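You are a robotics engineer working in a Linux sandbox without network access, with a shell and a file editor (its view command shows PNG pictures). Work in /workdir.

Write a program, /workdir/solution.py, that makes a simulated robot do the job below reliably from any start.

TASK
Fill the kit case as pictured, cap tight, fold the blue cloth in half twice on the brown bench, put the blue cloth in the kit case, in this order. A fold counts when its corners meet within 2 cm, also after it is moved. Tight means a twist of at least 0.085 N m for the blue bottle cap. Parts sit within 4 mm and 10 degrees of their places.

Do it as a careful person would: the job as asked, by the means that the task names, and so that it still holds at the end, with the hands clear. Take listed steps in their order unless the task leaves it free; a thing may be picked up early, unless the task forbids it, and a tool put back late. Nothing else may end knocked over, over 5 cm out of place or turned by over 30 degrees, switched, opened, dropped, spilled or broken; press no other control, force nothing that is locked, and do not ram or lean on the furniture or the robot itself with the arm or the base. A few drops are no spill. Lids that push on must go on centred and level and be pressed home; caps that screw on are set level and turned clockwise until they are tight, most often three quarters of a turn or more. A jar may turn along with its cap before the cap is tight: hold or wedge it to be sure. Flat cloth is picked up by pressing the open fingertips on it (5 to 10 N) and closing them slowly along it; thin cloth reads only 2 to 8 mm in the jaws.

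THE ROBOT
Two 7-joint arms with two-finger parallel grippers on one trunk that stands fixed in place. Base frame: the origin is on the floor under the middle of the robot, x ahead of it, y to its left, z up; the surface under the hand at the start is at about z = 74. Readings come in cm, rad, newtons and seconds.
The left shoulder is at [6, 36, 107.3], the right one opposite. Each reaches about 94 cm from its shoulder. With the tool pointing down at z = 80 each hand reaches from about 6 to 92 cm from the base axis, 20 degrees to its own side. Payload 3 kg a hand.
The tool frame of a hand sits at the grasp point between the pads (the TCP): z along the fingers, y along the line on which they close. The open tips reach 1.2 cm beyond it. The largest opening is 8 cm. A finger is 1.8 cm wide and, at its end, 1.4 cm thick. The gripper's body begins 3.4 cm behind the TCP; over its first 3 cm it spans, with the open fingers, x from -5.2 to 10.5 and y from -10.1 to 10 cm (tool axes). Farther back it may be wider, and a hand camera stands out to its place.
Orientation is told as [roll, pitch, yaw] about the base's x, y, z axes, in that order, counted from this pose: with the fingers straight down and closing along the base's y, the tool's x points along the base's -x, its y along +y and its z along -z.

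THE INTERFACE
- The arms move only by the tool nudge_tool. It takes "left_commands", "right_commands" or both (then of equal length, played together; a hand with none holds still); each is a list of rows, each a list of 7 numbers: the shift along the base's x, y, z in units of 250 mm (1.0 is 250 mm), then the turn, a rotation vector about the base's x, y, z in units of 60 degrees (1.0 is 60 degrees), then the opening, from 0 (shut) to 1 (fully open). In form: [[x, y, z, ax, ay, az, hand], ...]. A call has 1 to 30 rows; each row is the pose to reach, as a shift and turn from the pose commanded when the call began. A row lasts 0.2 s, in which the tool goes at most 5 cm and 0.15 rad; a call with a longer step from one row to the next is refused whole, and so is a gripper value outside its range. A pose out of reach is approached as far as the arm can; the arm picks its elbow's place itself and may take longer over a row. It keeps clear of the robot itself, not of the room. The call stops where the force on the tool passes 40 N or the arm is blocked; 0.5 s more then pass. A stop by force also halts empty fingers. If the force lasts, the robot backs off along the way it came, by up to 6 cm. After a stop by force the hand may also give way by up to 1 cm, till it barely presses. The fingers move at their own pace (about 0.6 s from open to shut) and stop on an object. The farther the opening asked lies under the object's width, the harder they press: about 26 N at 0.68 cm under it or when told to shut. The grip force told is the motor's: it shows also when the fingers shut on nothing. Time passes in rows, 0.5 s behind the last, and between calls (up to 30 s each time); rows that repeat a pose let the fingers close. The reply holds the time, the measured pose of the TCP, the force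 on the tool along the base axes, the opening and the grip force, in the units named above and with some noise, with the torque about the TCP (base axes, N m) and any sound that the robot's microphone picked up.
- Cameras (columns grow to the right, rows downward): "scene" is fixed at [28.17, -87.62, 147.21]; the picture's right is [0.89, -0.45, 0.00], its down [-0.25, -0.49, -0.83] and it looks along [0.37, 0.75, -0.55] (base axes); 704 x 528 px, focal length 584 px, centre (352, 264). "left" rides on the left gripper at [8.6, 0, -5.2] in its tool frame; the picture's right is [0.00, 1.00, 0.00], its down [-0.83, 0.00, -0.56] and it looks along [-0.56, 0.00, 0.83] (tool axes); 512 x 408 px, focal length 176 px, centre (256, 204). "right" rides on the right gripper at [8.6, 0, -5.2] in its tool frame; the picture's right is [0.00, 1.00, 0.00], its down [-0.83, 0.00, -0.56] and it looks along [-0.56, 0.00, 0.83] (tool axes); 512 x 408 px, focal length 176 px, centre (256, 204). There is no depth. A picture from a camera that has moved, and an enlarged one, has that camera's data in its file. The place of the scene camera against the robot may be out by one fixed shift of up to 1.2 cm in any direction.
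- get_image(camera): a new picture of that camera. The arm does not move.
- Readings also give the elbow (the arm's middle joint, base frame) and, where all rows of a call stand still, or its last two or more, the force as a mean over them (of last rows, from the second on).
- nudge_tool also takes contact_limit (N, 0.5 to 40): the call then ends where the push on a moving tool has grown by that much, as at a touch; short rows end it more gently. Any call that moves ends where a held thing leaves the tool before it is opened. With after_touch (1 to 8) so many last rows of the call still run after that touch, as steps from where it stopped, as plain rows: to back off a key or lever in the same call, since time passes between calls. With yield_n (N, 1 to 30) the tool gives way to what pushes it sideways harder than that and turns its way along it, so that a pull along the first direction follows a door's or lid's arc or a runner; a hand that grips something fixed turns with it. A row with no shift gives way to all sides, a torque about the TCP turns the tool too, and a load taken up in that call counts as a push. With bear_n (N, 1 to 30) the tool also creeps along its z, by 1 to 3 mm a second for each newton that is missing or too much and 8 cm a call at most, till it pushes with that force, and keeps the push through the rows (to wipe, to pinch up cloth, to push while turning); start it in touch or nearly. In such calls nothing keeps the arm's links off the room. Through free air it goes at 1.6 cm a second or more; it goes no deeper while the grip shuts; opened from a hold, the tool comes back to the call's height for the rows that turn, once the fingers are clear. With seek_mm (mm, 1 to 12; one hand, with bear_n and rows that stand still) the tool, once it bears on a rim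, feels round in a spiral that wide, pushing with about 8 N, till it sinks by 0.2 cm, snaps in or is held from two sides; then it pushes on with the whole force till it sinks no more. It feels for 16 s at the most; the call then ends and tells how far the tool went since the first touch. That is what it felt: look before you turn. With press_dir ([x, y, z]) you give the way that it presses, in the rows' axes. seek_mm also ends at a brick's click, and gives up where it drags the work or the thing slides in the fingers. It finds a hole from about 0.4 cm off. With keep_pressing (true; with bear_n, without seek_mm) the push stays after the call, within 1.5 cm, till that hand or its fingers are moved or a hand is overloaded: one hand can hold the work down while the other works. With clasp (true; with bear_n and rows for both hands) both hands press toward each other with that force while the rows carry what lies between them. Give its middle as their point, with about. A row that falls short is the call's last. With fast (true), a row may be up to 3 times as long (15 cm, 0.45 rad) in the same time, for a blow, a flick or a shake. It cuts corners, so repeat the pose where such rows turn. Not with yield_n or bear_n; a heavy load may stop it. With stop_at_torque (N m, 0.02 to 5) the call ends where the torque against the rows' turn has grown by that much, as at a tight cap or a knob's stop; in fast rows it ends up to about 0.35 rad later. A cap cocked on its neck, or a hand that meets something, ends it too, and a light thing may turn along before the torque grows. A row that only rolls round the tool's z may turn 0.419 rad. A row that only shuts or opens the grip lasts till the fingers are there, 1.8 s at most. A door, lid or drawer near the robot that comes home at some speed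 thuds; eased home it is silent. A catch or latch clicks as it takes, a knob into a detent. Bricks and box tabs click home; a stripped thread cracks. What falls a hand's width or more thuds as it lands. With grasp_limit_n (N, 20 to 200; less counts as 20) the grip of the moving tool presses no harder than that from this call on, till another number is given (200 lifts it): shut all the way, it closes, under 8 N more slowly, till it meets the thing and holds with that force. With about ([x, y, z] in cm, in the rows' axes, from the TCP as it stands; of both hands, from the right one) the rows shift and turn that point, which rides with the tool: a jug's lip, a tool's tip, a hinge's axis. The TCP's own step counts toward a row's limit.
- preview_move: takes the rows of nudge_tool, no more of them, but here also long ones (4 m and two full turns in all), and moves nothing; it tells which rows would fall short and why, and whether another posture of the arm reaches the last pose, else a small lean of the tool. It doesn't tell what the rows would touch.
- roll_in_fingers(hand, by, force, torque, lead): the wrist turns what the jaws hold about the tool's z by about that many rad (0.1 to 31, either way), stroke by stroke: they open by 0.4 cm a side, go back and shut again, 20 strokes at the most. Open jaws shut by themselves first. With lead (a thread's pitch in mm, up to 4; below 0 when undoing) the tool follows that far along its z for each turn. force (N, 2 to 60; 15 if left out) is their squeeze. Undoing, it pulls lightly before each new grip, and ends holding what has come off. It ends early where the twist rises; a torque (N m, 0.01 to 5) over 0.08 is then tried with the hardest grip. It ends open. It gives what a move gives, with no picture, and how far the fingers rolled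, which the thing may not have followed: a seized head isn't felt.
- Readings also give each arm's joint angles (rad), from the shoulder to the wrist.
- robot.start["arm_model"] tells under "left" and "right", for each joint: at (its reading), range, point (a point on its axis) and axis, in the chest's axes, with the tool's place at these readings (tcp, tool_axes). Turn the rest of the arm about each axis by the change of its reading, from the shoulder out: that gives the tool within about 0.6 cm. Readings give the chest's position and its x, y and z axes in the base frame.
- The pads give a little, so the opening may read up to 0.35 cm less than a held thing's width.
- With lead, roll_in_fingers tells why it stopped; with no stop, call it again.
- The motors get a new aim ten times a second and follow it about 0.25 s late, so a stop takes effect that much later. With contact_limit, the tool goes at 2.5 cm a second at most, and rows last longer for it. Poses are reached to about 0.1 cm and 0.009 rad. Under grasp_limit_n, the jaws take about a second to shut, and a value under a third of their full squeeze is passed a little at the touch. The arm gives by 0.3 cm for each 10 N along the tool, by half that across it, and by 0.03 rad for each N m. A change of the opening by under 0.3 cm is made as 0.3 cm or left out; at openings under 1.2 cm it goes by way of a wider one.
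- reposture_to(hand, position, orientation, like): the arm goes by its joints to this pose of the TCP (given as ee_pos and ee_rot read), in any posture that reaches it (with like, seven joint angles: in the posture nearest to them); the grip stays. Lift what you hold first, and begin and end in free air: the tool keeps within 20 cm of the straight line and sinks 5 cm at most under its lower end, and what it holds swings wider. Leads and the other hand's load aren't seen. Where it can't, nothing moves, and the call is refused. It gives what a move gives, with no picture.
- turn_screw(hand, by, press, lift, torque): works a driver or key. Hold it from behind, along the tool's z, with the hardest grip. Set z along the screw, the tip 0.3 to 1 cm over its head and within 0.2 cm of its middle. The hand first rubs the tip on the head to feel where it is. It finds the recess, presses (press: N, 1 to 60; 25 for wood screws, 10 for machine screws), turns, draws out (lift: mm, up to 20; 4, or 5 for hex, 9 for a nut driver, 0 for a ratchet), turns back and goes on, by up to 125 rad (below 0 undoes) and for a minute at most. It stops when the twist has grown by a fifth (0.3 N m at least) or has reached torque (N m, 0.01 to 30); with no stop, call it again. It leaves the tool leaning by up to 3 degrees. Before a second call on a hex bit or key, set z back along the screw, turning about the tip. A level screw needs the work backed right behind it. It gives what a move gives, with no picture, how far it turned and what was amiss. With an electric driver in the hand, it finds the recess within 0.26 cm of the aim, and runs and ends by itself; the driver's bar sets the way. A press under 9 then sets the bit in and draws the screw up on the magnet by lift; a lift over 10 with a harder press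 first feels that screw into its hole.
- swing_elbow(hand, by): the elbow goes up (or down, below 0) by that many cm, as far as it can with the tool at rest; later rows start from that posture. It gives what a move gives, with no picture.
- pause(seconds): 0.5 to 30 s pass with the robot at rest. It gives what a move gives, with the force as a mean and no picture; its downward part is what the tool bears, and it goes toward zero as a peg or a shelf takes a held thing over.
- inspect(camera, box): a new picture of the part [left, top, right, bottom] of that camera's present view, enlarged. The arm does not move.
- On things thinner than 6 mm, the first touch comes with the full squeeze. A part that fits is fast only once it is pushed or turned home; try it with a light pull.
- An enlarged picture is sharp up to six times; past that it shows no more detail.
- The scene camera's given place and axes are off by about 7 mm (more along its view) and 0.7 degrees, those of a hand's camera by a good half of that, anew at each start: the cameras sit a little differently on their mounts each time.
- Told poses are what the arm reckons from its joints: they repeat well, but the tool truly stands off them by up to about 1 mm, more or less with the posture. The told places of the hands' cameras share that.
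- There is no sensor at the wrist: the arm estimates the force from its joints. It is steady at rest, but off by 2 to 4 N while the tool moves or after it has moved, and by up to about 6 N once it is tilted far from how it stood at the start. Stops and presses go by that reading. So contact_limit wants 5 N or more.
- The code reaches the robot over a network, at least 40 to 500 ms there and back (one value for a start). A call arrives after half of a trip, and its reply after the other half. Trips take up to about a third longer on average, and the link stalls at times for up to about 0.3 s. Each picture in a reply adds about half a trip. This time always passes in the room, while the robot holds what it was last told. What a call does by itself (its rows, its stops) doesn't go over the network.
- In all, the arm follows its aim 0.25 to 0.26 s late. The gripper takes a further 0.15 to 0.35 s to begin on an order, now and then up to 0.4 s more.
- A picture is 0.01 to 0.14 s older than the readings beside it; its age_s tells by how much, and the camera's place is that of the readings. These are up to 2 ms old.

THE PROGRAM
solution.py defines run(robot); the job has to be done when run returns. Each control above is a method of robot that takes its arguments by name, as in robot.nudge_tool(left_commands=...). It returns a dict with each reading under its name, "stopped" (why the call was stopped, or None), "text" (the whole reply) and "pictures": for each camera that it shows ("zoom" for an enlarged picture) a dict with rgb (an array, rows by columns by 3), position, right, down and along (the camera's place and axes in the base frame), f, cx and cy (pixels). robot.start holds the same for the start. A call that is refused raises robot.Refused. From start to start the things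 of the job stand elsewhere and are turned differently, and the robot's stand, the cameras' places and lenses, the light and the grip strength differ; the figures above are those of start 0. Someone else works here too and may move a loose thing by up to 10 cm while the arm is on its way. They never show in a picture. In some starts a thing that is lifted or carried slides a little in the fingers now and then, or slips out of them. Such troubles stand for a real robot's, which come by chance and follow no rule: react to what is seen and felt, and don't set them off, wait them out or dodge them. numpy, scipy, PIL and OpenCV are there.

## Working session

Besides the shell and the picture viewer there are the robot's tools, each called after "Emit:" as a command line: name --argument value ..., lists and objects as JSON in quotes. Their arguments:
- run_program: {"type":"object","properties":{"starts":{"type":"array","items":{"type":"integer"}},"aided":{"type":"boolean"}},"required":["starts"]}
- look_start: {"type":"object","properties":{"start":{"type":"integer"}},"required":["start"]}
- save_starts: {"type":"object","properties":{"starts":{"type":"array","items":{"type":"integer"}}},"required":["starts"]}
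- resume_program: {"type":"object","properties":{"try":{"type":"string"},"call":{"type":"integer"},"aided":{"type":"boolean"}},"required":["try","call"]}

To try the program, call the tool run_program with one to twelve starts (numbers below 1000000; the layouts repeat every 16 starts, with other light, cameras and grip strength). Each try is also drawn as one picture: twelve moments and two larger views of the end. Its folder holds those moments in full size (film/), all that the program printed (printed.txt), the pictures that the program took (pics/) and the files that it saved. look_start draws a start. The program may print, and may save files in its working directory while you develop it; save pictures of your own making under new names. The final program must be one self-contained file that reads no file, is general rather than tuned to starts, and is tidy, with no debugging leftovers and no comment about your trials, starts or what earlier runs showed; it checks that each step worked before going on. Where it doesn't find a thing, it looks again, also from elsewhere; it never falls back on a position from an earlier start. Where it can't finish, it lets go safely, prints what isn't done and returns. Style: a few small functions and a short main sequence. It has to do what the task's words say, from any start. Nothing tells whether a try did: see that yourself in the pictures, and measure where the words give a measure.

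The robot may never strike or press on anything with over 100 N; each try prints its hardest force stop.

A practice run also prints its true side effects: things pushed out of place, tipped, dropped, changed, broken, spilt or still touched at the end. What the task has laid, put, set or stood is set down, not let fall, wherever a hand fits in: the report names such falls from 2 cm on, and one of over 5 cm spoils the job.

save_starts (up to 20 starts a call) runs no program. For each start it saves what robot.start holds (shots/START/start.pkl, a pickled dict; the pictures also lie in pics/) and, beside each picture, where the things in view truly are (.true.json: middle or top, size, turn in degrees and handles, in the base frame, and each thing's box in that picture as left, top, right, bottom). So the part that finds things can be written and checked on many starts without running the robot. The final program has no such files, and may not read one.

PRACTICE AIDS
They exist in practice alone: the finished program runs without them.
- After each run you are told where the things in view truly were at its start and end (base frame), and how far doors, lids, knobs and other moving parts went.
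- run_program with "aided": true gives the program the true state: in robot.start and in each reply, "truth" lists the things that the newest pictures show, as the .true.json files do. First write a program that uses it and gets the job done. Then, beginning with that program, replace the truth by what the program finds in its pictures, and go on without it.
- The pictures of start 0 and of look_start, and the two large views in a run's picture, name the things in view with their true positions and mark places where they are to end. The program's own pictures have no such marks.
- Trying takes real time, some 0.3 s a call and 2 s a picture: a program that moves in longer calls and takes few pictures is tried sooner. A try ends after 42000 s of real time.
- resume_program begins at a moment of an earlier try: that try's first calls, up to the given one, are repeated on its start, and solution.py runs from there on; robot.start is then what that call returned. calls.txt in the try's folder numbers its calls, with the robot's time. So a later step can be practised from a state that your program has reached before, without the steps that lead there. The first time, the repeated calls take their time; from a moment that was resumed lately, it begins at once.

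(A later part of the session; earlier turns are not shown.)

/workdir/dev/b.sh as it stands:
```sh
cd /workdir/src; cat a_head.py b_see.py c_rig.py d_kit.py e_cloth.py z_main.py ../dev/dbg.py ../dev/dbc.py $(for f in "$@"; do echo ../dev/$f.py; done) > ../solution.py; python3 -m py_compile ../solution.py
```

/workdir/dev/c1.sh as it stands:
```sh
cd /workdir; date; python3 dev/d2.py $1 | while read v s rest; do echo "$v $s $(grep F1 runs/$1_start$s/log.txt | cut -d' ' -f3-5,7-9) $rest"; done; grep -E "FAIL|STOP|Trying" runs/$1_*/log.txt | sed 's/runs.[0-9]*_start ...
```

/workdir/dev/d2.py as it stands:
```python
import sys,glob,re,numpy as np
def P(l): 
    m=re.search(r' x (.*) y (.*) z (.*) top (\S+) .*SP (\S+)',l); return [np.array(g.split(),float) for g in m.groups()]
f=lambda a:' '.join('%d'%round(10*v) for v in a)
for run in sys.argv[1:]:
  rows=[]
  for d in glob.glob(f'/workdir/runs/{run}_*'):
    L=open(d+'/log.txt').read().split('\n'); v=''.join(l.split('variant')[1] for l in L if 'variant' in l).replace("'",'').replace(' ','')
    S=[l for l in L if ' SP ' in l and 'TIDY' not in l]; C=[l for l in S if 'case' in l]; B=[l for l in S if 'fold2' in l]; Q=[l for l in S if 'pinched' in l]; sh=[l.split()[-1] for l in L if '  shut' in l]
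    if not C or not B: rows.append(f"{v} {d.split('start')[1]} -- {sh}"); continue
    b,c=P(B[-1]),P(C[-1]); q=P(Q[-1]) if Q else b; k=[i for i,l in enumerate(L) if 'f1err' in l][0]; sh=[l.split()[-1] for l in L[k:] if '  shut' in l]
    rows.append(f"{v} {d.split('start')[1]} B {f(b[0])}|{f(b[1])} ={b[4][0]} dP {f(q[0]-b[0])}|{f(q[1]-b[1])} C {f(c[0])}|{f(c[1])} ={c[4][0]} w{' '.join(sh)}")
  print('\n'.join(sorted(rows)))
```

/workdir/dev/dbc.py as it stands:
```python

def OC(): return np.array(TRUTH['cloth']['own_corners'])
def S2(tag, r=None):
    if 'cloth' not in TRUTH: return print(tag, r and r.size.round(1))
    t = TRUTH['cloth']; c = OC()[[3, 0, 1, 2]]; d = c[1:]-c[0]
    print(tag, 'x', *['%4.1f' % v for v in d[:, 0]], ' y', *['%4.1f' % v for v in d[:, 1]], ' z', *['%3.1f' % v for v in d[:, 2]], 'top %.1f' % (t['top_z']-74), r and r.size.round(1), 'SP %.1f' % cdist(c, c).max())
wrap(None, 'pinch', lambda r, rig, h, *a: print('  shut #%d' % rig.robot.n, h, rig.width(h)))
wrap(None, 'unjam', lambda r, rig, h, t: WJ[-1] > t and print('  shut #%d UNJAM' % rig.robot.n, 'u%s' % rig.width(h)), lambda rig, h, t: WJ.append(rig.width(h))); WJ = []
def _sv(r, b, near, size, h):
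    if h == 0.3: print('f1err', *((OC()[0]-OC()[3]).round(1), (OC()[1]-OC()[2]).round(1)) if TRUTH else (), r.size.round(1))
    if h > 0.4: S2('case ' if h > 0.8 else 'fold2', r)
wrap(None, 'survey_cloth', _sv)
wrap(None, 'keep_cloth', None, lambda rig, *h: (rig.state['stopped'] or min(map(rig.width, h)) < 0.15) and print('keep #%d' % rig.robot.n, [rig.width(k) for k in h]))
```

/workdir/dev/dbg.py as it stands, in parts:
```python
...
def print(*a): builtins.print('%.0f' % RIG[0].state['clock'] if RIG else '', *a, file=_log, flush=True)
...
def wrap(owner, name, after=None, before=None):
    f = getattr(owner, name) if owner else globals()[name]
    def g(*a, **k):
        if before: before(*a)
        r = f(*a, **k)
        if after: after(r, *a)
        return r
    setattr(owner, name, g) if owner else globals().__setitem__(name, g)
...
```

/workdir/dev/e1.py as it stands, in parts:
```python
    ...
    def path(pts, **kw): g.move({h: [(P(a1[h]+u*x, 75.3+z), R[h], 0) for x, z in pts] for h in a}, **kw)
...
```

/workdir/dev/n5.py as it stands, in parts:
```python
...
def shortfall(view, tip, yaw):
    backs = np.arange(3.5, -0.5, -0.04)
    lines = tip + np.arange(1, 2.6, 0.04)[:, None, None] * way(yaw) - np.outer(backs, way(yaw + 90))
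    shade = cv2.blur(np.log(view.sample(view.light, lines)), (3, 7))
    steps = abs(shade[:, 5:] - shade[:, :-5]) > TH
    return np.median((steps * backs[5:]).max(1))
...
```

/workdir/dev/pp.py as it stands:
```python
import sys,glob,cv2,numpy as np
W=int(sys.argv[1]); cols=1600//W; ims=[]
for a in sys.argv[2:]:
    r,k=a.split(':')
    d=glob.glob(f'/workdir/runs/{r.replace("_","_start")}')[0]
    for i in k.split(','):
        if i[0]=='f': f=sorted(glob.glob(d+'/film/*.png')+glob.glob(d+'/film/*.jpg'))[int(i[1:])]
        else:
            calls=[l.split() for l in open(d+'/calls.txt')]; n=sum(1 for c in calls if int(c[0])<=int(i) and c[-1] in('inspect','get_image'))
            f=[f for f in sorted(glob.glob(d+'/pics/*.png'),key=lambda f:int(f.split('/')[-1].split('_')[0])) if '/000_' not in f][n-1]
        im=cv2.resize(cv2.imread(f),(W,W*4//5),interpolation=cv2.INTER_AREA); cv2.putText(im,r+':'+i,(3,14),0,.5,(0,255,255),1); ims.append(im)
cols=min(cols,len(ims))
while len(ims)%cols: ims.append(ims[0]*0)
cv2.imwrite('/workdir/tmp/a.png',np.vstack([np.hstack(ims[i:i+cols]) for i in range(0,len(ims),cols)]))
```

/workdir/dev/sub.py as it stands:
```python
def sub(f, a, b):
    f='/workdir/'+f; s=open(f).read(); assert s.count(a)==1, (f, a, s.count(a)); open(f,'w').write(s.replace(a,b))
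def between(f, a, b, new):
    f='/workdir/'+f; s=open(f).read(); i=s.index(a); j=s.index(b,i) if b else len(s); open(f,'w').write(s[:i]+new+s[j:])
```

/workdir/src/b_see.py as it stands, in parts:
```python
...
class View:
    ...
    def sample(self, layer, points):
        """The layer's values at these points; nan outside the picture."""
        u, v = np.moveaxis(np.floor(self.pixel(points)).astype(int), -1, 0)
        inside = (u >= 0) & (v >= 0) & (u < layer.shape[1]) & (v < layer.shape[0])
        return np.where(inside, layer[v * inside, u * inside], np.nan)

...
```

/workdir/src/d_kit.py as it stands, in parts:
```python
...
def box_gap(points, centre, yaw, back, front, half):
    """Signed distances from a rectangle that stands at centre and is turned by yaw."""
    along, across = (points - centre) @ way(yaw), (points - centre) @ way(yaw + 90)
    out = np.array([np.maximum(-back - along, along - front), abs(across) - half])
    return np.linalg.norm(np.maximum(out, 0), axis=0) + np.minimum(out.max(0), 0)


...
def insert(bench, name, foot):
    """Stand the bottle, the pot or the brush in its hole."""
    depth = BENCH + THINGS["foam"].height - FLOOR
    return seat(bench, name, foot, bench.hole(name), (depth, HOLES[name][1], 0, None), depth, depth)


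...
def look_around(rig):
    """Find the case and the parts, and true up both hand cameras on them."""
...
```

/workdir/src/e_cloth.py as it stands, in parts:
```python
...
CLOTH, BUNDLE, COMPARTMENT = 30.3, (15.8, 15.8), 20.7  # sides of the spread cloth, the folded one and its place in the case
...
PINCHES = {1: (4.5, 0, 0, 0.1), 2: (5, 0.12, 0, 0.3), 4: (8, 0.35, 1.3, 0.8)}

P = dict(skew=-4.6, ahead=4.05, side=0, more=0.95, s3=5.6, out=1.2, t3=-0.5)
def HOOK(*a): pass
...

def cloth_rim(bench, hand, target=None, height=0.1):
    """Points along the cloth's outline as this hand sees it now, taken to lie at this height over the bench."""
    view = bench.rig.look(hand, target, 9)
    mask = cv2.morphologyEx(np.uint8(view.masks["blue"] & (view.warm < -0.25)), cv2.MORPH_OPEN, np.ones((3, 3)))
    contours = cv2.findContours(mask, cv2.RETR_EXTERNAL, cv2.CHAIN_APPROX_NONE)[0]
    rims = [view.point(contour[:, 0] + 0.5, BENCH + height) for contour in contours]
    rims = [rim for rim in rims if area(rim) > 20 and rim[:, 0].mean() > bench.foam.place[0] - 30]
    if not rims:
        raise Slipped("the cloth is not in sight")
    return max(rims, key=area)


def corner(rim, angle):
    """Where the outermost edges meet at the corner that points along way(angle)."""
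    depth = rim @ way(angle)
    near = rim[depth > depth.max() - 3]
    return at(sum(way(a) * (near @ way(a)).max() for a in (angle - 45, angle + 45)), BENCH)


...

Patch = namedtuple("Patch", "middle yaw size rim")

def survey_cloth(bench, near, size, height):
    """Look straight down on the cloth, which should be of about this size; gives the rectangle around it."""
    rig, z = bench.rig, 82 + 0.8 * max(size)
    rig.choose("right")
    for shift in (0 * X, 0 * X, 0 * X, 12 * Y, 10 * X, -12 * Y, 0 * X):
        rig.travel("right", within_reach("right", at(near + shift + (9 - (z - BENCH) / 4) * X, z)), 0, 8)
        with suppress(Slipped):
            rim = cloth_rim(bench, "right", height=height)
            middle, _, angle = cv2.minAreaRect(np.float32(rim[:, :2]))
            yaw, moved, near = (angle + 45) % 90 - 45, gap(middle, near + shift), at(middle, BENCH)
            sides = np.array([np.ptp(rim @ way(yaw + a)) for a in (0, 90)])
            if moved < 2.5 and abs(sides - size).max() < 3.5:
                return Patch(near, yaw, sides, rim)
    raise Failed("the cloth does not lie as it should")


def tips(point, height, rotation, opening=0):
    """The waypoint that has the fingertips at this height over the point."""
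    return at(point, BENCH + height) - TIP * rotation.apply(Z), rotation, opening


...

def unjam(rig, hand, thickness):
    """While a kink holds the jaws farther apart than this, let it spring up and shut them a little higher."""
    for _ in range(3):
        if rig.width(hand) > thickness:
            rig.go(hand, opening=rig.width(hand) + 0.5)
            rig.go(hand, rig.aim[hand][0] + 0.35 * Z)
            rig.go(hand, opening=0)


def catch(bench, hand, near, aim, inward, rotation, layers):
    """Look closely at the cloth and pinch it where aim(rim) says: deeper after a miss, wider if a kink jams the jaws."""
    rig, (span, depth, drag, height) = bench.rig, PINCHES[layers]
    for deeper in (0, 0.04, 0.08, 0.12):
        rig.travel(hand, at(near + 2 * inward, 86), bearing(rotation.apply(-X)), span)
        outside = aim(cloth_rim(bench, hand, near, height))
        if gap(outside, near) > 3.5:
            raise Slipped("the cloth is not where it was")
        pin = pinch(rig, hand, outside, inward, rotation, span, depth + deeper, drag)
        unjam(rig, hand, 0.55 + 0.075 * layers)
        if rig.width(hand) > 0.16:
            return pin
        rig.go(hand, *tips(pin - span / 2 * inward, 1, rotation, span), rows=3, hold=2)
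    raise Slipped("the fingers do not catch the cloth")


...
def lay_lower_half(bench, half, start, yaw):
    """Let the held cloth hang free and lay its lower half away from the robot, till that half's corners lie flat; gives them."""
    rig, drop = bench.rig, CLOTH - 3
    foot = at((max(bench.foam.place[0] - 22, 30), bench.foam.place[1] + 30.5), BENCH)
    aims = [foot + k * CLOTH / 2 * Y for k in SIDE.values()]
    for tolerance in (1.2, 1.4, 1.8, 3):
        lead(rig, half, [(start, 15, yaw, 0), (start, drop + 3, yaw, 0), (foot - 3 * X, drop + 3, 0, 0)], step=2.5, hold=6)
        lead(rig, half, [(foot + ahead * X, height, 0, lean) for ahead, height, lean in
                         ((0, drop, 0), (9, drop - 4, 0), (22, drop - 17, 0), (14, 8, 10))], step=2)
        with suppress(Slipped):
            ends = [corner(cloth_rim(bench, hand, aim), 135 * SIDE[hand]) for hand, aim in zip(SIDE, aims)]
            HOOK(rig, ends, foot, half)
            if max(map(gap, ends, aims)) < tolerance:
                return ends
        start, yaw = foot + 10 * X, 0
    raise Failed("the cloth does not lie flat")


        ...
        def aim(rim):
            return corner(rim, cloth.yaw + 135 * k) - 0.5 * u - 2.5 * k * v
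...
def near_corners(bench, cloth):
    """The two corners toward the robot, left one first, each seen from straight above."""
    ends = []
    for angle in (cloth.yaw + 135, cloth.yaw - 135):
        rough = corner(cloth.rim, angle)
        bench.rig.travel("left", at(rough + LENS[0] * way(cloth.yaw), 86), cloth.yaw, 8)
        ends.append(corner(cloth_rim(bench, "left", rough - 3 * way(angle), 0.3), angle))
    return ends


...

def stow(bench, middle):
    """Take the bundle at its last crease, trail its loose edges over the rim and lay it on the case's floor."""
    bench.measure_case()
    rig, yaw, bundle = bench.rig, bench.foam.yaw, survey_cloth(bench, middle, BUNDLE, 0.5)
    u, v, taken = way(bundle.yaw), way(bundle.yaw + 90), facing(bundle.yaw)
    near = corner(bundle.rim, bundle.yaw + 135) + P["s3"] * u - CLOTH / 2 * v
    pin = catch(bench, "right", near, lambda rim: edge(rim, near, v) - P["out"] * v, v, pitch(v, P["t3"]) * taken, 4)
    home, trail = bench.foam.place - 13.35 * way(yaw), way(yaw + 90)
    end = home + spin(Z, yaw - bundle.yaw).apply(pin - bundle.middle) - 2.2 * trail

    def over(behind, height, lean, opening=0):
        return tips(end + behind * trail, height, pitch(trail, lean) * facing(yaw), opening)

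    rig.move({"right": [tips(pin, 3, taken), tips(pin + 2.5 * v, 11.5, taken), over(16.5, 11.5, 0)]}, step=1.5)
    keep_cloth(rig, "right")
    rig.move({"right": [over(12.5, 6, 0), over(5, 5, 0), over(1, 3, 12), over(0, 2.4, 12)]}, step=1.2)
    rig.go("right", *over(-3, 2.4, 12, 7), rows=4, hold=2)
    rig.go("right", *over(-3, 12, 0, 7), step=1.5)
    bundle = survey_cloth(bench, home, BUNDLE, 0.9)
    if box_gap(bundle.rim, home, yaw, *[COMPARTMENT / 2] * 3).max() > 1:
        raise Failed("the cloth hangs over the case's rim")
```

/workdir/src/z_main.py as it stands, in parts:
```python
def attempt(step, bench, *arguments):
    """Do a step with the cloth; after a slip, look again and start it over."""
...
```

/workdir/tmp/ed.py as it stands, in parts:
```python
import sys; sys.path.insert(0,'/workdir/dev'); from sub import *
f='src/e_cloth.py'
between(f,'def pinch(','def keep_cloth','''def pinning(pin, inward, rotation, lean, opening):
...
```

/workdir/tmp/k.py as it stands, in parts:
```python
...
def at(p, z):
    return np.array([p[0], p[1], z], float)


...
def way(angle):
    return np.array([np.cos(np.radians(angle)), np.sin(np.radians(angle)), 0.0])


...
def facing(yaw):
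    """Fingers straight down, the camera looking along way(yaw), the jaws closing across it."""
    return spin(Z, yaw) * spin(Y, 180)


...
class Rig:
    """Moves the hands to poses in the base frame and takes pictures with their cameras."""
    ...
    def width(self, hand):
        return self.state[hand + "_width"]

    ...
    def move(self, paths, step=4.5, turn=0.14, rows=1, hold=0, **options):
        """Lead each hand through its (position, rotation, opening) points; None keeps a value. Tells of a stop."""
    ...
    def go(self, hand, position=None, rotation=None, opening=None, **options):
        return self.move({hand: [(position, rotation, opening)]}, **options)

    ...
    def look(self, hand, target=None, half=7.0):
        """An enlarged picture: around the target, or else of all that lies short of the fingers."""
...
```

```bash
cd /workdir; cp src/e_cloth.py dev/e_cloth_v8.py; python3 - <<'E'
import sys; sys.path.insert(0,'dev')
from sub import *
f='src/e_cloth.py'
sub(f,'''def cloth_rim(bench, hand, target=None, height=0.1):
    """Points along the cloth's outline as this hand sees it now, taken to lie at this height over the bench."""
    view = bench.rig.look(hand, target, 9)
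''','''def cloth_rim(bench, view, height):
    """Points along the cloth's outline in this view, taken to lie at this height over the bench."""
''')
sub(f,'"middle yaw size rim")','"middle yaw size rim view")')
sub(f,'''            rim = cloth_rim(bench, "right", height=height)
''','''            view = rig.look("right")
            rim = cloth_rim(bench, view, height)
''')
sub(f,'Patch(near, yaw, sides, rim)','Patch(near, yaw, sides, rim, view)')
sub(f,'cloth_rim(bench, hand, near, height)','cloth_rim(bench, rig.look(hand, near, 9), height)')
sub(f,'cloth_rim(bench, hand, aim)','cloth_rim(bench, rig.look(hand, aim, 9), 0.1)')
sub(f,'cloth_rim(bench, "left", rough - 3 * way(angle), 0.3)','cloth_rim(bench, bench.rig.look("left", rough - 3 * way(angle), 9), 0.3)')
between(f,'def unjam','def catch','''def unjam(rig, hand):
    """Let a kink that holds the jaws apart spring up, and shut them a little higher."""
    rig.go(hand, opening=rig.width(hand) + 0.5)
    rig.go(hand, rig.aim[hand][0] + 0.35 * Z)
    rig.go(hand, opening=0)


''')
sub(f,'''pinch it where aim(rim) says: deeper after a miss, wider if a kink jams the jaws."""
    rig, (span, depth, drag, height) = bench.rig, PINCHES[layers]
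''','''pinch it where aim(rim) says, deeper after each miss."""
    rig, (span, depth, drag, height), thickest = bench.rig, PINCHES[layers], 0.55 + 0.075 * layers
''')
sub(f,'''        unjam(rig, hand, 0.55 + 0.075 * layers)
        if rig.width(hand) > 0.16:
''','''        if rig.width(hand) > thickest:
            unjam(rig, hand)
        if 0.16 < rig.width(hand) <= thickest and (deeper or layers != P.get('redo')):
''')
sub(f,'''def stow(''','''def shortfall(bundle):
    """How far the top layer's loose edge lies short of the layers under it, as told by its shadow."""
    tip, backs = at(corner(bundle.rim, bundle.yaw + 135), bundle.rim[0, 2]), np.arange(3, -0.5, -0.04)
    lines = tip + np.outer(np.arange(1, 2.6, 0.04), way(bundle.yaw))[:, None] - np.outer(backs, way(bundle.yaw + 90))
    shade = cv2.blur(np.log(bundle.view.sample(bundle.view.light, lines)), (3, 9))
    return np.median(((abs(shade[:, 5:] - shade[:, :-5]) > 0.06) * backs[5:]).max(1))


def even_out(bench, home):
    """Stroke the stowed bundle's top layer out, ever more firmly, till it covers the others; gives the bundle."""
    rig, bundle = bench.rig, survey_cloth(bench, home, BUNDLE, 0.9)
    for height in P['hs']:
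        short, u, v = shortfall(bundle), way(bundle.yaw), way(bundle.yaw + 90)
        if short < 0.6:
            break
        start = corner(bundle.rim, bundle.yaw + 135) + 3 * u - (4 + short) * v
        end = start + (short + 0.2) * (v + 0.4 * u)
        rig.move({"right": [tips(start, above, facing(0), 1.5) for above in (7, 5, 4, 3, 2.5, 2)]})
        rig.move({"right": [tips(point, height, facing(0), 1.5) for point in (start, start, end, end)]}, step=0.2, contact_limit=10)
        bundle = survey_cloth(bench, home, BUNDLE, 0.9)
    return bundle


def stow(''')
sub(f,'''    bundle = survey_cloth(bench, home, BUNDLE, 0.9)
    if box_gap(bundle.rim,''','''    if box_gap(even_out(bench, home).rim,''')
sub(f,'t3=-0.5)','t3=-0.5, hs=(1.05, 0.97, 0.9, 0.84))')
sub('dev/dbc.py',"wrap(None, 'unjam', lambda r, rig, h, t: WJ[-1] > t and print('  shut #%d UNJAM' % rig.robot.n, 'u%s' % rig.width(h)), lambda rig, h, t: WJ.append(rig.width(h))); WJ = []","wrap(None, 'unjam', lambda r, rig, h: print('  shut #%d UNJAM' % rig.robot.n, 'u%s' % rig.width(h)))\nwrap(None, 'shortfall', lambda r, b: print('short %.1f' % r))")
sub('dev/d2.py',"b,c=P(B[-1]),P(C[-1])","b,c=P(B[-1]),P(C[0])")
sub('dev/d2.py',"""w{' '.join(sh)}")""","""w{' '.join(sh)} s{' '.join(l.split()[-1] for l in L if ' short ' in l)}"+''.join(f"\\n    > {f(P(l)[0])}|{f(P(l)[1])} ={P(l)[4][0]}" for l in C[1:]).replace('\\n   ',''))""")
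E
cat > dev/v.py <<'E'

VS = [dict(s3=4.4, redo=0), dict(s3=4.4, redo=2), dict(s3=5.6, redo=4)]
def run(robot):
    rig = Rig(robot); bench = look_around(rig)
    v = VS[VAR % len(VS)]; P.update(v); print('variant', VAR % len(VS))
    try: attempt(stow, bench, attempt(fold_leftward, bench, attempt(fold_toward_robot, bench)))
    except Failed as e: return print('FAILED', e)
def _pk(r, b, h, near, aim, inward, rot, layers):
    if layers == 4: b.rig.look(h, r, 8); S2('pinched')
wrap(None, 'catch', _pk)
E
sh dev/b.sh u v
```

```text
(no output)
```

Emit:
run_program --starts '[0,10,12,58,60,26,28,29,17,32,42,44]' --aided true

```text
start 0: the program ran to its end; ended at 253 s after 111 calls; force stops 0; side effects: none; picture: runs/156_start0/film.png
truly, at the start (base frame, cm): silver dip bottle middle [71.6, 45.4, 77.6], turned 162.0 degrees; red polish pot middle [42.6, 40.7, 76.1], turned 57.0 degrees; round brush middle [70.7, 36.8, 79.2], turned 89.0 degrees; blue bottle cap middle [42.3, 31.1, 74.8], turned 29.0 degrees; white pot lid middle [52.6, 33.1, 74.5], turned 79.0 degrees; blue cloth middle [51.8, 6.5, 74.0], its own corners [[35.5, 21.6, 74.1], [36.8, -8.7, 74.1], [67.1, -8.0, 74.1], [65.9, 22.2, 74.1]], 100% lying open; brown bench top [64.0, 8.0, 74.0], turned -90.0 degrees; kit case top [46.0, -22.0, 74.4], turned -90.0 degrees; brush block middle [70.7, 36.8, 75.2], turned -91.0 degrees; kit case middle [49.0, -22.0, 75.5], turned -90.0 degrees
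truly, at the end (base frame, cm): silver dip bottle middle [71.6, 45.4, 77.6], turned 162.0 degrees; red polish pot middle [42.6, 40.7, 76.1], turned 57.0 degrees; round brush middle [70.7, 36.8, 79.2], turned 89.0 degrees; blue bottle cap middle [42.3, 31.1, 74.8], turned 29.0 degrees; white pot lid middle [52.6, 33.1, 74.5], turned 79.0 degrees; blue cloth middle [45.9, -22.6, 75.4], its own corners [[38.0, -17.7, 74.6], [38.8, -16.1, 74.6], [38.6, -15.7, 74.6], [38.1, -18.0, 74.5]], 24% lying open; brown bench top [64.0, 8.0, 74.0], turned -90.0 degrees; kit case top [46.0, -22.0, 74.4], turned -90.0 degrees; kit case middle [49.0, -22.0, 75.5], turned -90.0 degrees; care kit leaflet middle [84.4, -3.9, 87.3], turned -85.0 degrees; brush block middle [70.7, 36.8, 75.2], turned -91.0 degrees

start 10: the program ran to its end; ended at 278 s after 113 calls; force stops 0; side effects: none; picture: runs/156_start10/film.png
truly, at the start (base frame, cm): silver dip bottle middle [39.0, 36.8, 77.6], turned -144.0 degrees; red polish pot middle [48.9, 32.5, 76.1], turned -74.0 degrees; round brush middle [51.5, 39.3, 79.2], turned 96.0 degrees; blue bottle cap middle [42.9, 53.5, 74.8], turned 52.0 degrees; white pot lid middle [35.7, 28.7, 74.5], turned -115.0 degrees; blue cloth middle [53.0, 6.7, 74.0], its own corners [[36.9, 22.0, 74.1], [37.7, -8.2, 74.1], [68.1, -8.0, 74.1], [67.3, 22.2, 74.1]], 100% lying open; brown bench top [64.0, 8.0, 74.0], turned -90.0 degrees; kit case top [46.0, -22.0, 74.4], turned -90.0 degrees; brush block middle [51.5, 39.3, 75.2], turned -84.0 degrees; kit case middle [49.0, -22.0, 75.5], turned -90.0 degrees
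truly, at the end (base frame, cm): silver dip bottle middle [39.0, 36.8, 77.6], turned -144.0 degrees; red polish pot middle [48.9, 32.5, 76.1], turned -74.0 degrees; round brush middle [51.5, 39.3, 79.2], turned 96.0 degrees; blue bottle cap middle [42.9, 53.5, 74.8], turned 52.0 degrees; white pot lid middle [35.7, 28.7, 74.5], turned -115.0 degrees; blue cloth middle [45.8, -22.8, 75.1], its own corners [[37.9, -17.0, 74.6], [37.9, -17.3, 74.9], [37.7, -17.0, 75.0], [38.0, -17.0, 74.5]], 24% lying open; brown bench top [64.0, 8.0, 74.0], turned -90.0 degrees; kit case top [46.0, -22.0, 74.4], turned -90.0 degrees; kit case middle [49.0, -22.0, 75.5], turned -90.0 degrees; brush block middle [51.5, 39.3, 75.2], turned -84.0 degrees

start 12: the program ran to its end; ended at 310 s after 123 calls; force stops 0; side effects: none; picture: runs/156_start12/film.png
truly, at the start (base frame, cm): silver dip bottle middle [64.6, 27.9, 77.6], turned -18.0 degrees; red polish pot middle [48.7, 21.5, 76.1], turned 161.0 degrees; round brush middle [70.7, 20.5, 79.2], turned 67.0 degrees; blue bottle cap middle [58.5, 32.6, 74.8], turned -101.0 degrees; white pot lid middle [44.9, 28.4, 74.5], turned -148.0 degrees; blue cloth middle [49.7, -7.0, 74.0], its own corners [[31.3, 5.4, 74.1], [37.2, -24.3, 74.1], [67.1, -18.9, 74.1], [61.2, 10.8, 74.1]], 100% lying open; brown bench top [64.0, -7.0, 74.0], turned -90.0 degrees; kit case top [46.0, -37.0, 74.4], turned -90.0 degrees; brush block middle [70.7, 20.5, 75.2], turned -113.0 degrees; care kit leaflet middle [84.4, -12.3, 87.3], turned -87.0 degrees; kit case middle [49.0, -37.0, 75.5], turned -90.0 degrees
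truly, at the end (base frame, cm): silver dip bottle middle [64.6, 27.9, 77.6], turned -18.0 degrees; red polish pot middle [48.7, 21.5, 76.1], turned 161.0 degrees; round brush middle [70.7, 20.5, 79.2], turned 67.0 degrees; blue bottle cap middle [58.5, 32.6, 74.8], turned -101.0 degrees; white pot lid middle [44.9, 28.4, 74.5], turned -148.0 degrees; blue cloth middle [45.9, -36.9, 75.1], its own corners [[38.8, -30.2, 74.6], [38.4, -30.4, 74.9], [37.2, -31.4, 74.8], [38.9, -30.3, 74.5]], 26% lying open; brown bench top [64.0, -7.0, 74.0], turned -90.0 degrees; kit case top [46.0, -37.0, 74.4], turned -90.0 degrees; kit case middle [49.0, -37.0, 75.5], turned -90.0 degrees; care kit leaflet middle [84.4, -12.3, 87.3], turned -87.0 degrees

start 58: the program ran to its end; ended at 252 s after 116 calls; force stops 0; side effects: none; picture: runs/156_start58/film.png
truly, at the start (base frame, cm): silver dip bottle middle [39.0, 36.8, 77.6], turned -144.0 degrees; red polish pot middle [48.9, 32.5, 76.1], turned -74.0 degrees; round brush middle [51.5, 39.3, 79.2], turned 96.0 degrees; blue bottle cap middle [42.9, 53.5, 74.8], turned 52.0 degrees; white pot lid middle [35.7, 28.7, 74.5], turned -115.0 degrees; blue cloth middle [53.0, 6.7, 74.0], its own corners [[36.9, 22.0, 74.1], [37.7, -8.2, 74.1], [68.1, -8.0, 74.1], [67.3, 22.2, 74.1]], 100% lying open; brown bench top [64.0, 8.0, 74.0], turned -90.0 degrees; kit case top [46.0, -22.0, 74.4], turned -90.0 degrees; brush block middle [51.5, 39.3, 75.2], turned -84.0 degrees; kit case middle [49.0, -22.0, 75.5], turned -90.0 degrees; care kit leaflet middle [82.1, 19.6, 87.3], turned -103.0 degrees
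truly, at the end (base frame, cm): silver dip bottle middle [39.0, 36.8, 77.6], turned -144.0 degrees; red polish pot middle [48.9, 32.5, 76.1], turned -74.0 degrees; round brush middle [51.5, 39.3, 79.2], turned 96.0 degrees; blue bottle cap middle [42.9, 53.5, 74.8], turned 52.0 degrees; white pot lid middle [35.7, 28.7, 74.5], turned -115.0 degrees; blue cloth middle [45.5, -22.2, 75.1], its own corners [[37.4, -16.5, 74.6], [37.9, -16.4, 74.8], [37.8, -16.1, 74.9], [37.7, -16.5, 74.5]], 23% lying open; brown bench top [64.0, 8.0, 74.0], turned -90.0 degrees; kit case top [46.0, -22.0, 74.4], turned -90.0 degrees; kit case middle [49.0, -22.0, 75.5], turned -90.0 degrees; brush block middle [51.5, 39.3, 75.2], turned -84.0 degrees

start 60: the program ran to its end; ended at 237 s after 105 calls; force stops 0; side effects: none; picture: runs/156_start60/film.png
truly, at the start (base frame, cm): silver dip bottle middle [64.6, 27.9, 77.6], turned -18.0 degrees; red polish pot middle [48.7, 21.5, 76.1], turned 161.0 degrees; round brush middle [70.7, 20.5, 79.2], turned 67.0 degrees; blue bottle cap middle [58.5, 32.6, 74.8], turned -101.0 degrees; white pot lid middle [44.9, 28.4, 74.5], turned -148.0 degrees; blue cloth middle [49.7, -7.0, 74.0], its own corners [[31.3, 5.4, 74.1], [37.2, -24.3, 74.1], [67.1, -18.9, 74.1], [61.2, 10.8, 74.1]], 100% lying open; brown bench top [64.0, -7.0, 74.0], turned -90.0 degrees; kit case top [46.0, -37.0, 74.4], turned -90.0 degrees; care kit leaflet middle [84.4, -12.3, 87.3], turned -87.0 degrees; kit case middle [49.0, -37.0, 75.5], turned -90.0 degrees; brush block middle [70.7, 20.5, 75.2], turned -113.0 degrees
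truly, at the end (base frame, cm): silver dip bottle middle [64.6, 27.9, 77.6], turned -18.0 degrees; red polish pot middle [48.7, 21.5, 76.1], turned 161.0 degrees; round brush middle [70.7, 20.5, 79.2], turned 67.0 degrees; blue bottle cap middle [58.5, 32.6, 74.8], turned -101.0 degrees; white pot lid middle [44.9, 28.4, 74.5], turned -148.0 degrees; blue cloth middle [45.8, -37.6, 75.2], its own corners [[38.4, -31.7, 74.6], [38.3, -31.7, 74.8], [38.1, -31.5, 74.9], [38.4, -31.5, 74.5]], 24% lying open; brown bench top [64.0, -7.0, 74.0], turned -90.0 degrees; kit case top [46.0, -37.0, 74.4], turned -90.0 degrees; kit case middle [49.0, -37.0, 75.5], turned -90.0 degrees; care kit leaflet middle [84.4, -12.3, 87.3], turned -87.0 degrees

start 26: the program ran to its end; ended at 358 s after 145 calls; force stops 0; side effects: none; picture: runs/156_start26/film.png
truly, at the start (base frame, cm): silver dip bottle middle [39.0, 36.7, 77.6], turned -144.0 degrees; red polish pot middle [48.9, 32.5, 76.1], turned -74.0 degrees; round brush middle [51.5, 39.3, 79.2], turned 96.0 degrees; blue bottle cap middle [42.9, 53.5, 74.8], turned 52.0 degrees; white pot lid middle [35.7, 28.6, 74.5], turned -115.0 degrees; blue cloth middle [53.0, 6.7, 74.0], its own corners [[36.9, 22.0, 74.1], [37.7, -8.2, 74.1], [68.1, -8.0, 74.1], [67.3, 22.2, 74.1]], 100% lying open; brown bench top [64.0, 8.0, 74.0], turned -90.0 degrees; kit case top [46.0, -22.0, 74.4], turned -90.0 degrees; care kit leaflet middle [82.1, 19.5, 87.3], turned -103.0 degrees; kit case middle [49.0, -22.0, 75.5], turned -90.0 degrees; brush block middle [51.5, 39.3, 75.2], turned -84.0 degrees
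truly, at the end (base frame, cm): silver dip bottle middle [39.0, 36.7, 77.6], turned -144.0 degrees; red polish pot middle [48.9, 32.5, 76.1], turned -74.0 degrees; round brush middle [51.5, 39.3, 79.2], turned 96.0 degrees; blue bottle cap middle [42.9, 53.5, 74.8], turned 52.0 degrees; white pot lid middle [35.7, 28.6, 74.5], turned -115.0 degrees; blue cloth middle [45.6, -22.1, 75.2], its own corners [[37.6, -16.0, 74.6], [38.8, -15.7, 74.7], [38.4, -15.7, 74.9], [37.9, -15.9, 74.5]], 24% lying open; brown bench top [64.0, 8.0, 74.0], turned -90.0 degrees; kit case top [46.0, -22.0, 74.4], turned -90.0 degrees; kit case middle [49.0, -22.0, 75.5], turned -90.0 degrees; brush block middle [51.5, 39.3, 75.2], turned -84.0 degrees

start 28: the program ran to its end; ended at 289 s after 134 calls; force stops 0; side effects: none; picture: runs/156_start28/film.png
truly, at the start (base frame, cm): silver dip bottle middle [64.6, 27.8, 77.6], turned -18.0 degrees; red polish pot middle [48.7, 21.5, 76.1], turned 161.0 degrees; round brush middle [70.7, 20.5, 79.2], turned 67.0 degrees; blue bottle cap middle [58.5, 32.6, 74.8], turned -101.0 degrees; white pot lid middle [44.9, 28.4, 74.5], turned -148.0 degrees; blue cloth middle [49.7, -7.0, 74.0], its own corners [[31.3, 5.4, 74.1], [37.2, -24.3, 74.1], [67.1, -18.9, 74.1], [61.2, 10.8, 74.1]], 100% lying open; brown bench top [64.0, -7.0, 74.0], turned -90.0 degrees; kit case top [46.0, -37.0, 74.4], turned -90.0 degrees; care kit leaflet middle [84.4, -12.4, 87.3], turned -87.0 degrees; kit case middle [49.0, -37.0, 75.5], turned -90.0 degrees; brush block middle [70.7, 20.5, 75.2], turned -113.0 degrees
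truly, at the end (base frame, cm): silver dip bottle middle [64.6, 27.8, 77.6], turned -18.0 degrees; red polish pot middle [48.7, 21.5, 76.1], turned 161.0 degrees; round brush middle [70.7, 20.5, 79.2], turned 67.0 degrees; blue bottle cap middle [58.5, 32.6, 74.8], turned -101.0 degrees; white pot lid middle [44.9, 28.4, 74.5], turned -148.0 degrees; blue cloth middle [45.1, -36.7, 75.2], its own corners [[36.3, -31.2, 74.5], [37.9, -30.8, 75.0], [37.9, -30.8, 75.1], [37.1, -31.1, 74.5]], 24% lying open; brown bench top [64.0, -7.0, 74.0], turned -90.0 degrees; kit case top [46.0, -37.0, 74.4], turned -90.0 degrees; kit case middle [49.0, -37.0, 75.5], turned -90.0 degrees; care kit leaflet middle [84.4, -12.4, 87.3], turned -87.0 degrees

start 29: the program ran to its end; ended at 279 s after 138 calls; force stops 0; side effects: none; picture: runs/156_start29/film.png
truly, at the start (base frame, cm): silver dip bottle middle [49.0, 33.4, 77.6], turned 43.0 degrees; red polish pot middle [53.9, 23.8, 76.1], turned -135.0 degrees; round brush middle [63.9, 19.2, 79.2], turned 95.0 degrees; blue bottle cap middle [47.2, 21.2, 74.8], turned 39.0 degrees; white pot lid middle [64.5, 34.8, 74.5], turned 169.0 degrees; blue cloth middle [57.0, -3.2, 74.0], its own corners [[39.2, 10.2, 74.1], [43.6, -19.8, 74.1], [73.7, -16.0, 74.1], [69.4, 13.9, 74.1]], 100% lying open; brown bench top [69.0, -2.0, 74.0], turned -90.0 degrees; kit case top [51.0, -32.0, 74.4], turned -90.0 degrees; kit case middle [54.0, -32.0, 75.5], turned -90.0 degrees; brush block middle [63.9, 19.2, 75.2], turned -85.0 degrees; care kit leaflet middle [88.5, 1.6, 87.3], turned -79.0 degrees
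truly, at the end (base frame, cm): silver dip bottle middle [49.0, 33.4, 77.6], turned 43.0 degrees; red polish pot middle [53.9, 23.8, 76.1], turned -135.0 degrees; round brush middle [63.9, 19.2, 79.2], turned 95.0 degrees; blue bottle cap middle [47.2, 21.2, 74.8], turned 39.0 degrees; white pot lid middle [64.5, 34.8, 74.5], turned 169.0 degrees; blue cloth middle [50.5, -32.2, 75.2], its own corners [[41.9, -26.6, 74.5], [43.2, -26.4, 75.4], [42.2, -30.5, 75.2], [42.6, -26.4, 74.5]], 24% lying open; brown bench top [69.0, -2.0, 74.0], turned -90.0 degrees; kit case top [51.0, -32.0, 74.4], turned -90.0 degrees; kit case middle [54.0, -32.0, 75.5], turned -90.0 degrees

start 17: the program ran to its end; ended at 324 s after 157 calls; force stops 0; side effects: none; picture: runs/156_start17/film.png
truly, at the start (base frame, cm): silver dip bottle middle [55.4, 30.1, 77.6], turned 78.0 degrees; red polish pot middle [65.5, 22.0, 76.1], turned 85.0 degrees; round brush middle [71.9, 18.4, 79.2], turned 70.0 degrees; blue bottle cap middle [52.2, 22.5, 74.8], turned 43.0 degrees; white pot lid middle [76.3, 31.2, 74.5], turned -166.0 degrees; blue cloth middle [60.6, -1.2, 74.0], its own corners [[44.3, 13.9, 74.1], [45.5, -16.3, 74.1], [75.9, -15.7, 74.1], [74.7, 14.5, 74.1]], 100% lying open; brown bench top [79.0, -2.0, 74.0], turned -90.0 degrees; kit case top [61.0, -32.0, 74.4], turned -90.0 degrees; kit case middle [64.0, -32.0, 75.5], turned -90.0 degrees; brush block middle [71.9, 18.4, 75.2], turned -110.0 degrees; care kit leaflet middle [99.2, -2.7, 87.3], turned -89.0 degrees
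truly, at the end (base frame, cm): silver dip bottle middle [55.4, 30.1, 77.6], turned 78.0 degrees; red polish pot middle [65.5, 22.0, 76.1], turned 85.0 degrees; round brush middle [71.9, 18.4, 79.2], turned 70.0 degrees; blue bottle cap middle [52.2, 22.5, 74.8], turned 43.0 degrees; white pot lid middle [76.3, 31.2, 74.5], turned -166.0 degrees; blue cloth middle [60.2, -31.4, 75.0], its own corners [[51.0, -25.2, 75.6], [54.1, -24.5, 75.5], [53.3, -26.2, 75.3], [52.3, -25.2, 74.5]], 27% lying open; brown bench top [79.0, -2.0, 74.0], turned -90.0 degrees; kit case top [61.0, -32.0, 74.4], turned -90.0 degrees; kit case middle [64.0, -32.0, 75.5], turned -90.0 degrees

start 32: the program ran to its end; ended at 367 s after 176 calls; force stops 0; side effects: none; picture: runs/156_start32/film.png
truly, at the start (base frame, cm): silver dip bottle middle [71.6, 45.4, 77.6], turned 162.0 degrees; red polish pot middle [42.6, 40.7, 76.1], turned 57.0 degrees; round brush middle [70.7, 36.8, 79.2], turned 89.0 degrees; blue bottle cap middle [42.3, 31.1, 74.8], turned 29.0 degrees; white pot lid middle [52.6, 33.1, 74.5], turned 79.0 degrees; blue cloth middle [51.8, 6.5, 74.0], its own corners [[35.5, 21.6, 74.1], [36.8, -8.7, 74.1], [67.1, -8.0, 74.1], [65.9, 22.2, 74.1]], 100% lying open; brown bench top [64.0, 8.0, 74.0], turned -90.0 degrees; kit case top [46.0, -22.0, 74.4], turned -90.0 degrees; brush block middle [70.7, 36.8, 75.2], turned -91.0 degrees; kit case middle [49.0, -22.0, 75.5], turned -90.0 degrees
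truly, at the end (base frame, cm): silver dip bottle middle [71.6, 45.4, 77.6], turned 162.0 degrees; red polish pot middle [42.6, 40.7, 76.1], turned 57.0 degrees; round brush middle [70.7, 36.8, 79.2], turned 89.0 degrees; blue bottle cap middle [43.4, 34.5, 74.8], turned 25.0 degrees; white pot lid middle [52.6, 33.1, 74.5], turned 79.0 degrees; blue cloth middle [45.6, -21.9, 75.4], its own corners [[37.8, -16.6, 75.1], [37.8, -16.8, 75.5], [36.8, -20.8, 75.9], [37.9, -16.7, 74.5]], 21% lying open; brown bench top [64.0, 8.0, 74.0], turned -90.0 degrees; kit case top [46.0, -22.0, 74.4], turned -90.0 degrees; kit case middle [49.0, -22.0, 75.5], turned -90.0 degrees; care kit leaflet middle [84.4, -3.9, 87.3], turned -85.0 degrees; brush block middle [70.7, 36.8, 75.2], turned -91.0 degrees

start 42: the program ran to its end; ended at 309 s after 137 calls; force stops 0; side effects: none; picture: runs/156_start42/film.png
truly, at the start (base frame, cm): silver dip bottle middle [39.0, 36.7, 77.6], turned -144.0 degrees; red polish pot middle [48.9, 32.5, 76.1], turned -74.0 degrees; round brush middle [51.5, 39.3, 79.2], turned 96.0 degrees; blue bottle cap middle [42.9, 53.5, 74.8], turned 52.0 degrees; white pot lid middle [35.7, 28.6, 74.5], turned -115.0 degrees; blue cloth middle [53.0, 6.7, 74.0], its own corners [[36.9, 22.0, 74.1], [37.7, -8.2, 74.1], [68.1, -8.0, 74.1], [67.3, 22.2, 74.1]], 100% lying open; brown bench top [64.0, 8.0, 74.0], turned -90.0 degrees; kit case top [46.0, -22.0, 74.4], turned -90.0 degrees; brush block middle [51.5, 39.3, 75.2], turned -84.0 degrees; kit case middle [49.0, -22.0, 75.5], turned -90.0 degrees; care kit leaflet middle [82.1, 19.5, 87.3], turned -103.0 degrees
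truly, at the end (base frame, cm): silver dip bottle middle [39.0, 36.7, 77.6], turned -144.0 degrees; red polish pot middle [48.9, 32.5, 76.1], turned -74.0 degrees; round brush middle [51.5, 39.3, 79.2], turned 96.0 degrees; blue bottle cap middle [42.9, 53.5, 74.8], turned 52.0 degrees; white pot lid middle [35.7, 28.6, 74.5], turned -115.0 degrees; blue cloth middle [45.9, -19.6, 75.1], its own corners [[37.4, -13.8, 74.5], [38.1, -13.8, 75.6], [38.6, -14.1, 75.4], [38.4, -13.7, 74.5]], 24% lying open; brown bench top [64.0, 8.0, 74.0], turned -90.0 degrees; kit case top [46.0, -22.0, 74.4], turned -90.0 degrees; kit case middle [49.0, -22.0, 75.5], turned -90.0 degrees; brush block middle [51.5, 39.3, 75.2], turned -84.0 degrees

start 44: the program ran to its end; ended at 247 s after 118 calls; force stops 0; side effects: none; picture: runs/156_start44/film.png
truly, at the start (base frame, cm): silver dip bottle middle [64.6, 27.8, 77.6], turned -18.0 degrees; red polish pot middle [48.7, 21.5, 76.1], turned 161.0 degrees; round brush middle [70.7, 20.5, 79.2], turned 67.0 degrees; blue bottle cap middle [58.5, 32.6, 74.8], turned -101.0 degrees; white pot lid middle [44.9, 28.4, 74.5], turned -148.0 degrees; blue cloth middle [49.7, -7.0, 74.0], its own corners [[31.3, 5.4, 74.1], [37.2, -24.3, 74.1], [67.1, -18.9, 74.1], [61.2, 10.8, 74.1]], 100% lying open; brown bench top [64.0, -7.0, 74.0], turned -90.0 degrees; kit case top [46.0, -37.0, 74.4], turned -90.0 degrees; brush block middle [70.7, 20.5, 75.2], turned -113.0 degrees; kit case middle [49.0, -37.0, 75.5], turned -90.0 degrees; care kit leaflet middle [84.4, -12.4, 87.3], turned -87.0 degrees
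truly, at the end (base frame, cm): silver dip bottle middle [64.6, 27.8, 77.6], turned -18.0 degrees; red polish pot middle [48.7, 21.5, 76.1], turned 161.0 degrees; round brush middle [70.7, 20.5, 79.2], turned 67.0 degrees; blue bottle cap middle [58.5, 32.6, 74.8], turned -101.0 degrees; white pot lid middle [44.9, 28.4, 74.5], turned -148.0 degrees; blue cloth middle [45.8, -37.0, 75.3], its own corners [[37.8, -31.4, 74.6], [38.6, -31.2, 75.0], [38.6, -30.7, 75.1], [38.2, -31.2, 74.5]], 22% lying open; brown bench top [64.0, -7.0, 74.0], turned -90.0 degrees; kit case top [46.0, -37.0, 74.4], turned -90.0 degrees; kit case middle [49.0, -37.0, 75.5], turned -90.0 degrees; care kit leaflet middle [84.4, -12.4, 87.3], turned -87.0 degrees
```

```bash
cd /workdir; sh dev/c1.sh 156
```

```text
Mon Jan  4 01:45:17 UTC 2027
0 0 L 8 -3 R 8 5 B -2 3 -2|1 14 7 =1.6 dP 0 0 2|1 1 9 C -1 7 5|3 19 23 =2.4 w0.48 0.6 s0.3
0 10 L 13 -1 R 9 6 B 1 0 -2|0 -2 -8 =1.1 dP -1 1 3|3 3 13 C -1 -1 -3|0 -3 0 =0.6 w0.43 0.37 s0.1
0 12 L 14 -1 R 2 8 B 0 -3 -1|3 4 -1 =0.9 dP 0 -1 -13|1 2 -9 C 0 -4 -17|1 -2 -16 =2.4 w0.34 0.4 s1.1 1.0 0.9 0.9 > 0 -4 -17|0 -2 -15 =2.3 > 0 -4 -16|0 -2 -13 =2.1 > 0 -4 -16|0 -2 -13 =2.1 > -1 -5 -17|1 -1 -11 =2.0
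0 58 L 8 -5 R 9 2 B -2 3 -3|1 4 -6 =1.2 dP 0 -1 2|0 2 13 C -3 2 1|0 1 4 =0.6 w0.34 0.64 s0.1
0 60 L 11 -4 R 7 7 B 1 3 -2|-1 3 -5 =1.0 dP -1 -2 0|0 1 10 C 0 -1 -3|-2 -2 0 =0.5 w0.33 0.36 s0.1
1 17 L -15 -8 R -1 8 B -19 5 -7|14 16 -23 =4.9 dP 1 -2 -6|7 5 22 C -13 18 5|-1 5 -24 =3.2 w0.38 0.35 0.65 s2.8 2.6 0.6 > -13 17 5|-1 6 -21 =3.1 > -13 18 10|0 7 -10 =3.2
1 26 L 6 -5 R 7 2 B -5 8 -2|-3 -2 -13 =1.5 dP -1 -1 2|1 0 1 C -3 10 1|-1 1 -14 =1.7 w0.38 0.38 0.36 s1.4 1.2 0.7 0.7 > -3 10 1|-1 1 -12 =1.6 > -3 10 3|-1 1 -5 =1.3 > -3 10 3|-1 2 -5 =1.4 > -3 9 5|-1 2 2 =1.2
1 28 L 8 -4 R 10 3 B -2 20 7|1 9 -11 =2.5 dP -2 -4 -2|0 -3 3 C -8 8 4|-2 1 -11 =1.8 w0.46 0.4 0.46 s1.1 1.0 0.9 0.1 > -8 8 4|-2 1 -10 =1.8 > -8 8 4|-2 2 -8 =1.8 > -8 8 8|-1 3 3 =1.8
1 29 L 7 -5 R 8 3 B -4 43 4|-3 -20 -47 =5.7 dP -1 -10 -6|1 9 -7 C -7 6 -4|-2 0 -41 =4.2 w0.48 1.07 u0.89 0.96 u0.85 0.33 0.48 s0.2
2 32 L 2 -6 R 5 7 B 4 7 -11|8 8 -16 =3.2 dP -3 -6 -6|-4 -6 -11 C -1 -1 -11|1 -1 -41 =4.5 w0.42 0.34 0.34 0.38 0.38 0.38 s0.1
2 42 L 5 -3 R -3 4 B -7 -2 2|1 9 -1 =1.1 dP -1 -3 -5|2 -8 -15 C -9 -4 -9|-1 -2 -38 =3.9 w0.34 0.47 0.53 s2.7 1.8 0.3 > -10 -4 -4|-1 0 -23 =2.4 > -10 -3 2|-1 -1 -4 =1.5
2 44 L 7 -3 R 7 3 B -4 2 -1|0 0 -7 =1.1 dP -1 -1 3|1 2 12 C -4 4 4|-2 0 5 =1.2 w0.48 0.62 0.64 s0.1
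32 Trying again: the cloth is not where it was.
32 Trying again: the cloth is not where it was.
32 Trying again: the cloth is not where it was.
runs/156_start17/log.txt:4
```

```bash
cd /workdir; L() { grep inspect runs/156_start$1/calls.txt | tail -$2 | cut -d' ' -f1 | xargs; }; a=($(L 12 6)); b=($(L 0 5)); c=($(L 10 2)); d=($(L 58 2)); e=($(L 60 2)); python3 dev/pp.py 400 156_12:${a[0]},${a[1]},${a[5]} 156_0:${b[1]},${b[3]},${b[4]} 156_10:${c[0]},${c[1]} 156_58:${d[0]},${d[1]} 156_60:${e[0]},${e[1]}; grep -E "LAY|F1" runs/156_start17/log.txt; grep inspect runs/156_start17/calls.txt | cut -d' ' -f1 | xargs
```

```text
133 LAY 13 4 3 13
144 LAY 17 4 3 14
154 LAY 20 8 4 14
165 LAY 16 4 4 13
187 F1 L -15 -8 33 R -1 8 0 size 15.5 drag -2 -1 half 12.2 laid 47 4 1 | 5 13 1 seen -31 1 | -2 -2 held 2 21 5 | -2 -22 -13
3 5 7 9 11 13 15 17 20 22 24 26 28 30 32 34 36 38 40 44 46 48 55 63 72 73 76 77 80 81 84 85 93 97 99 101 109 122 127 130 132 140 147 152 157
```

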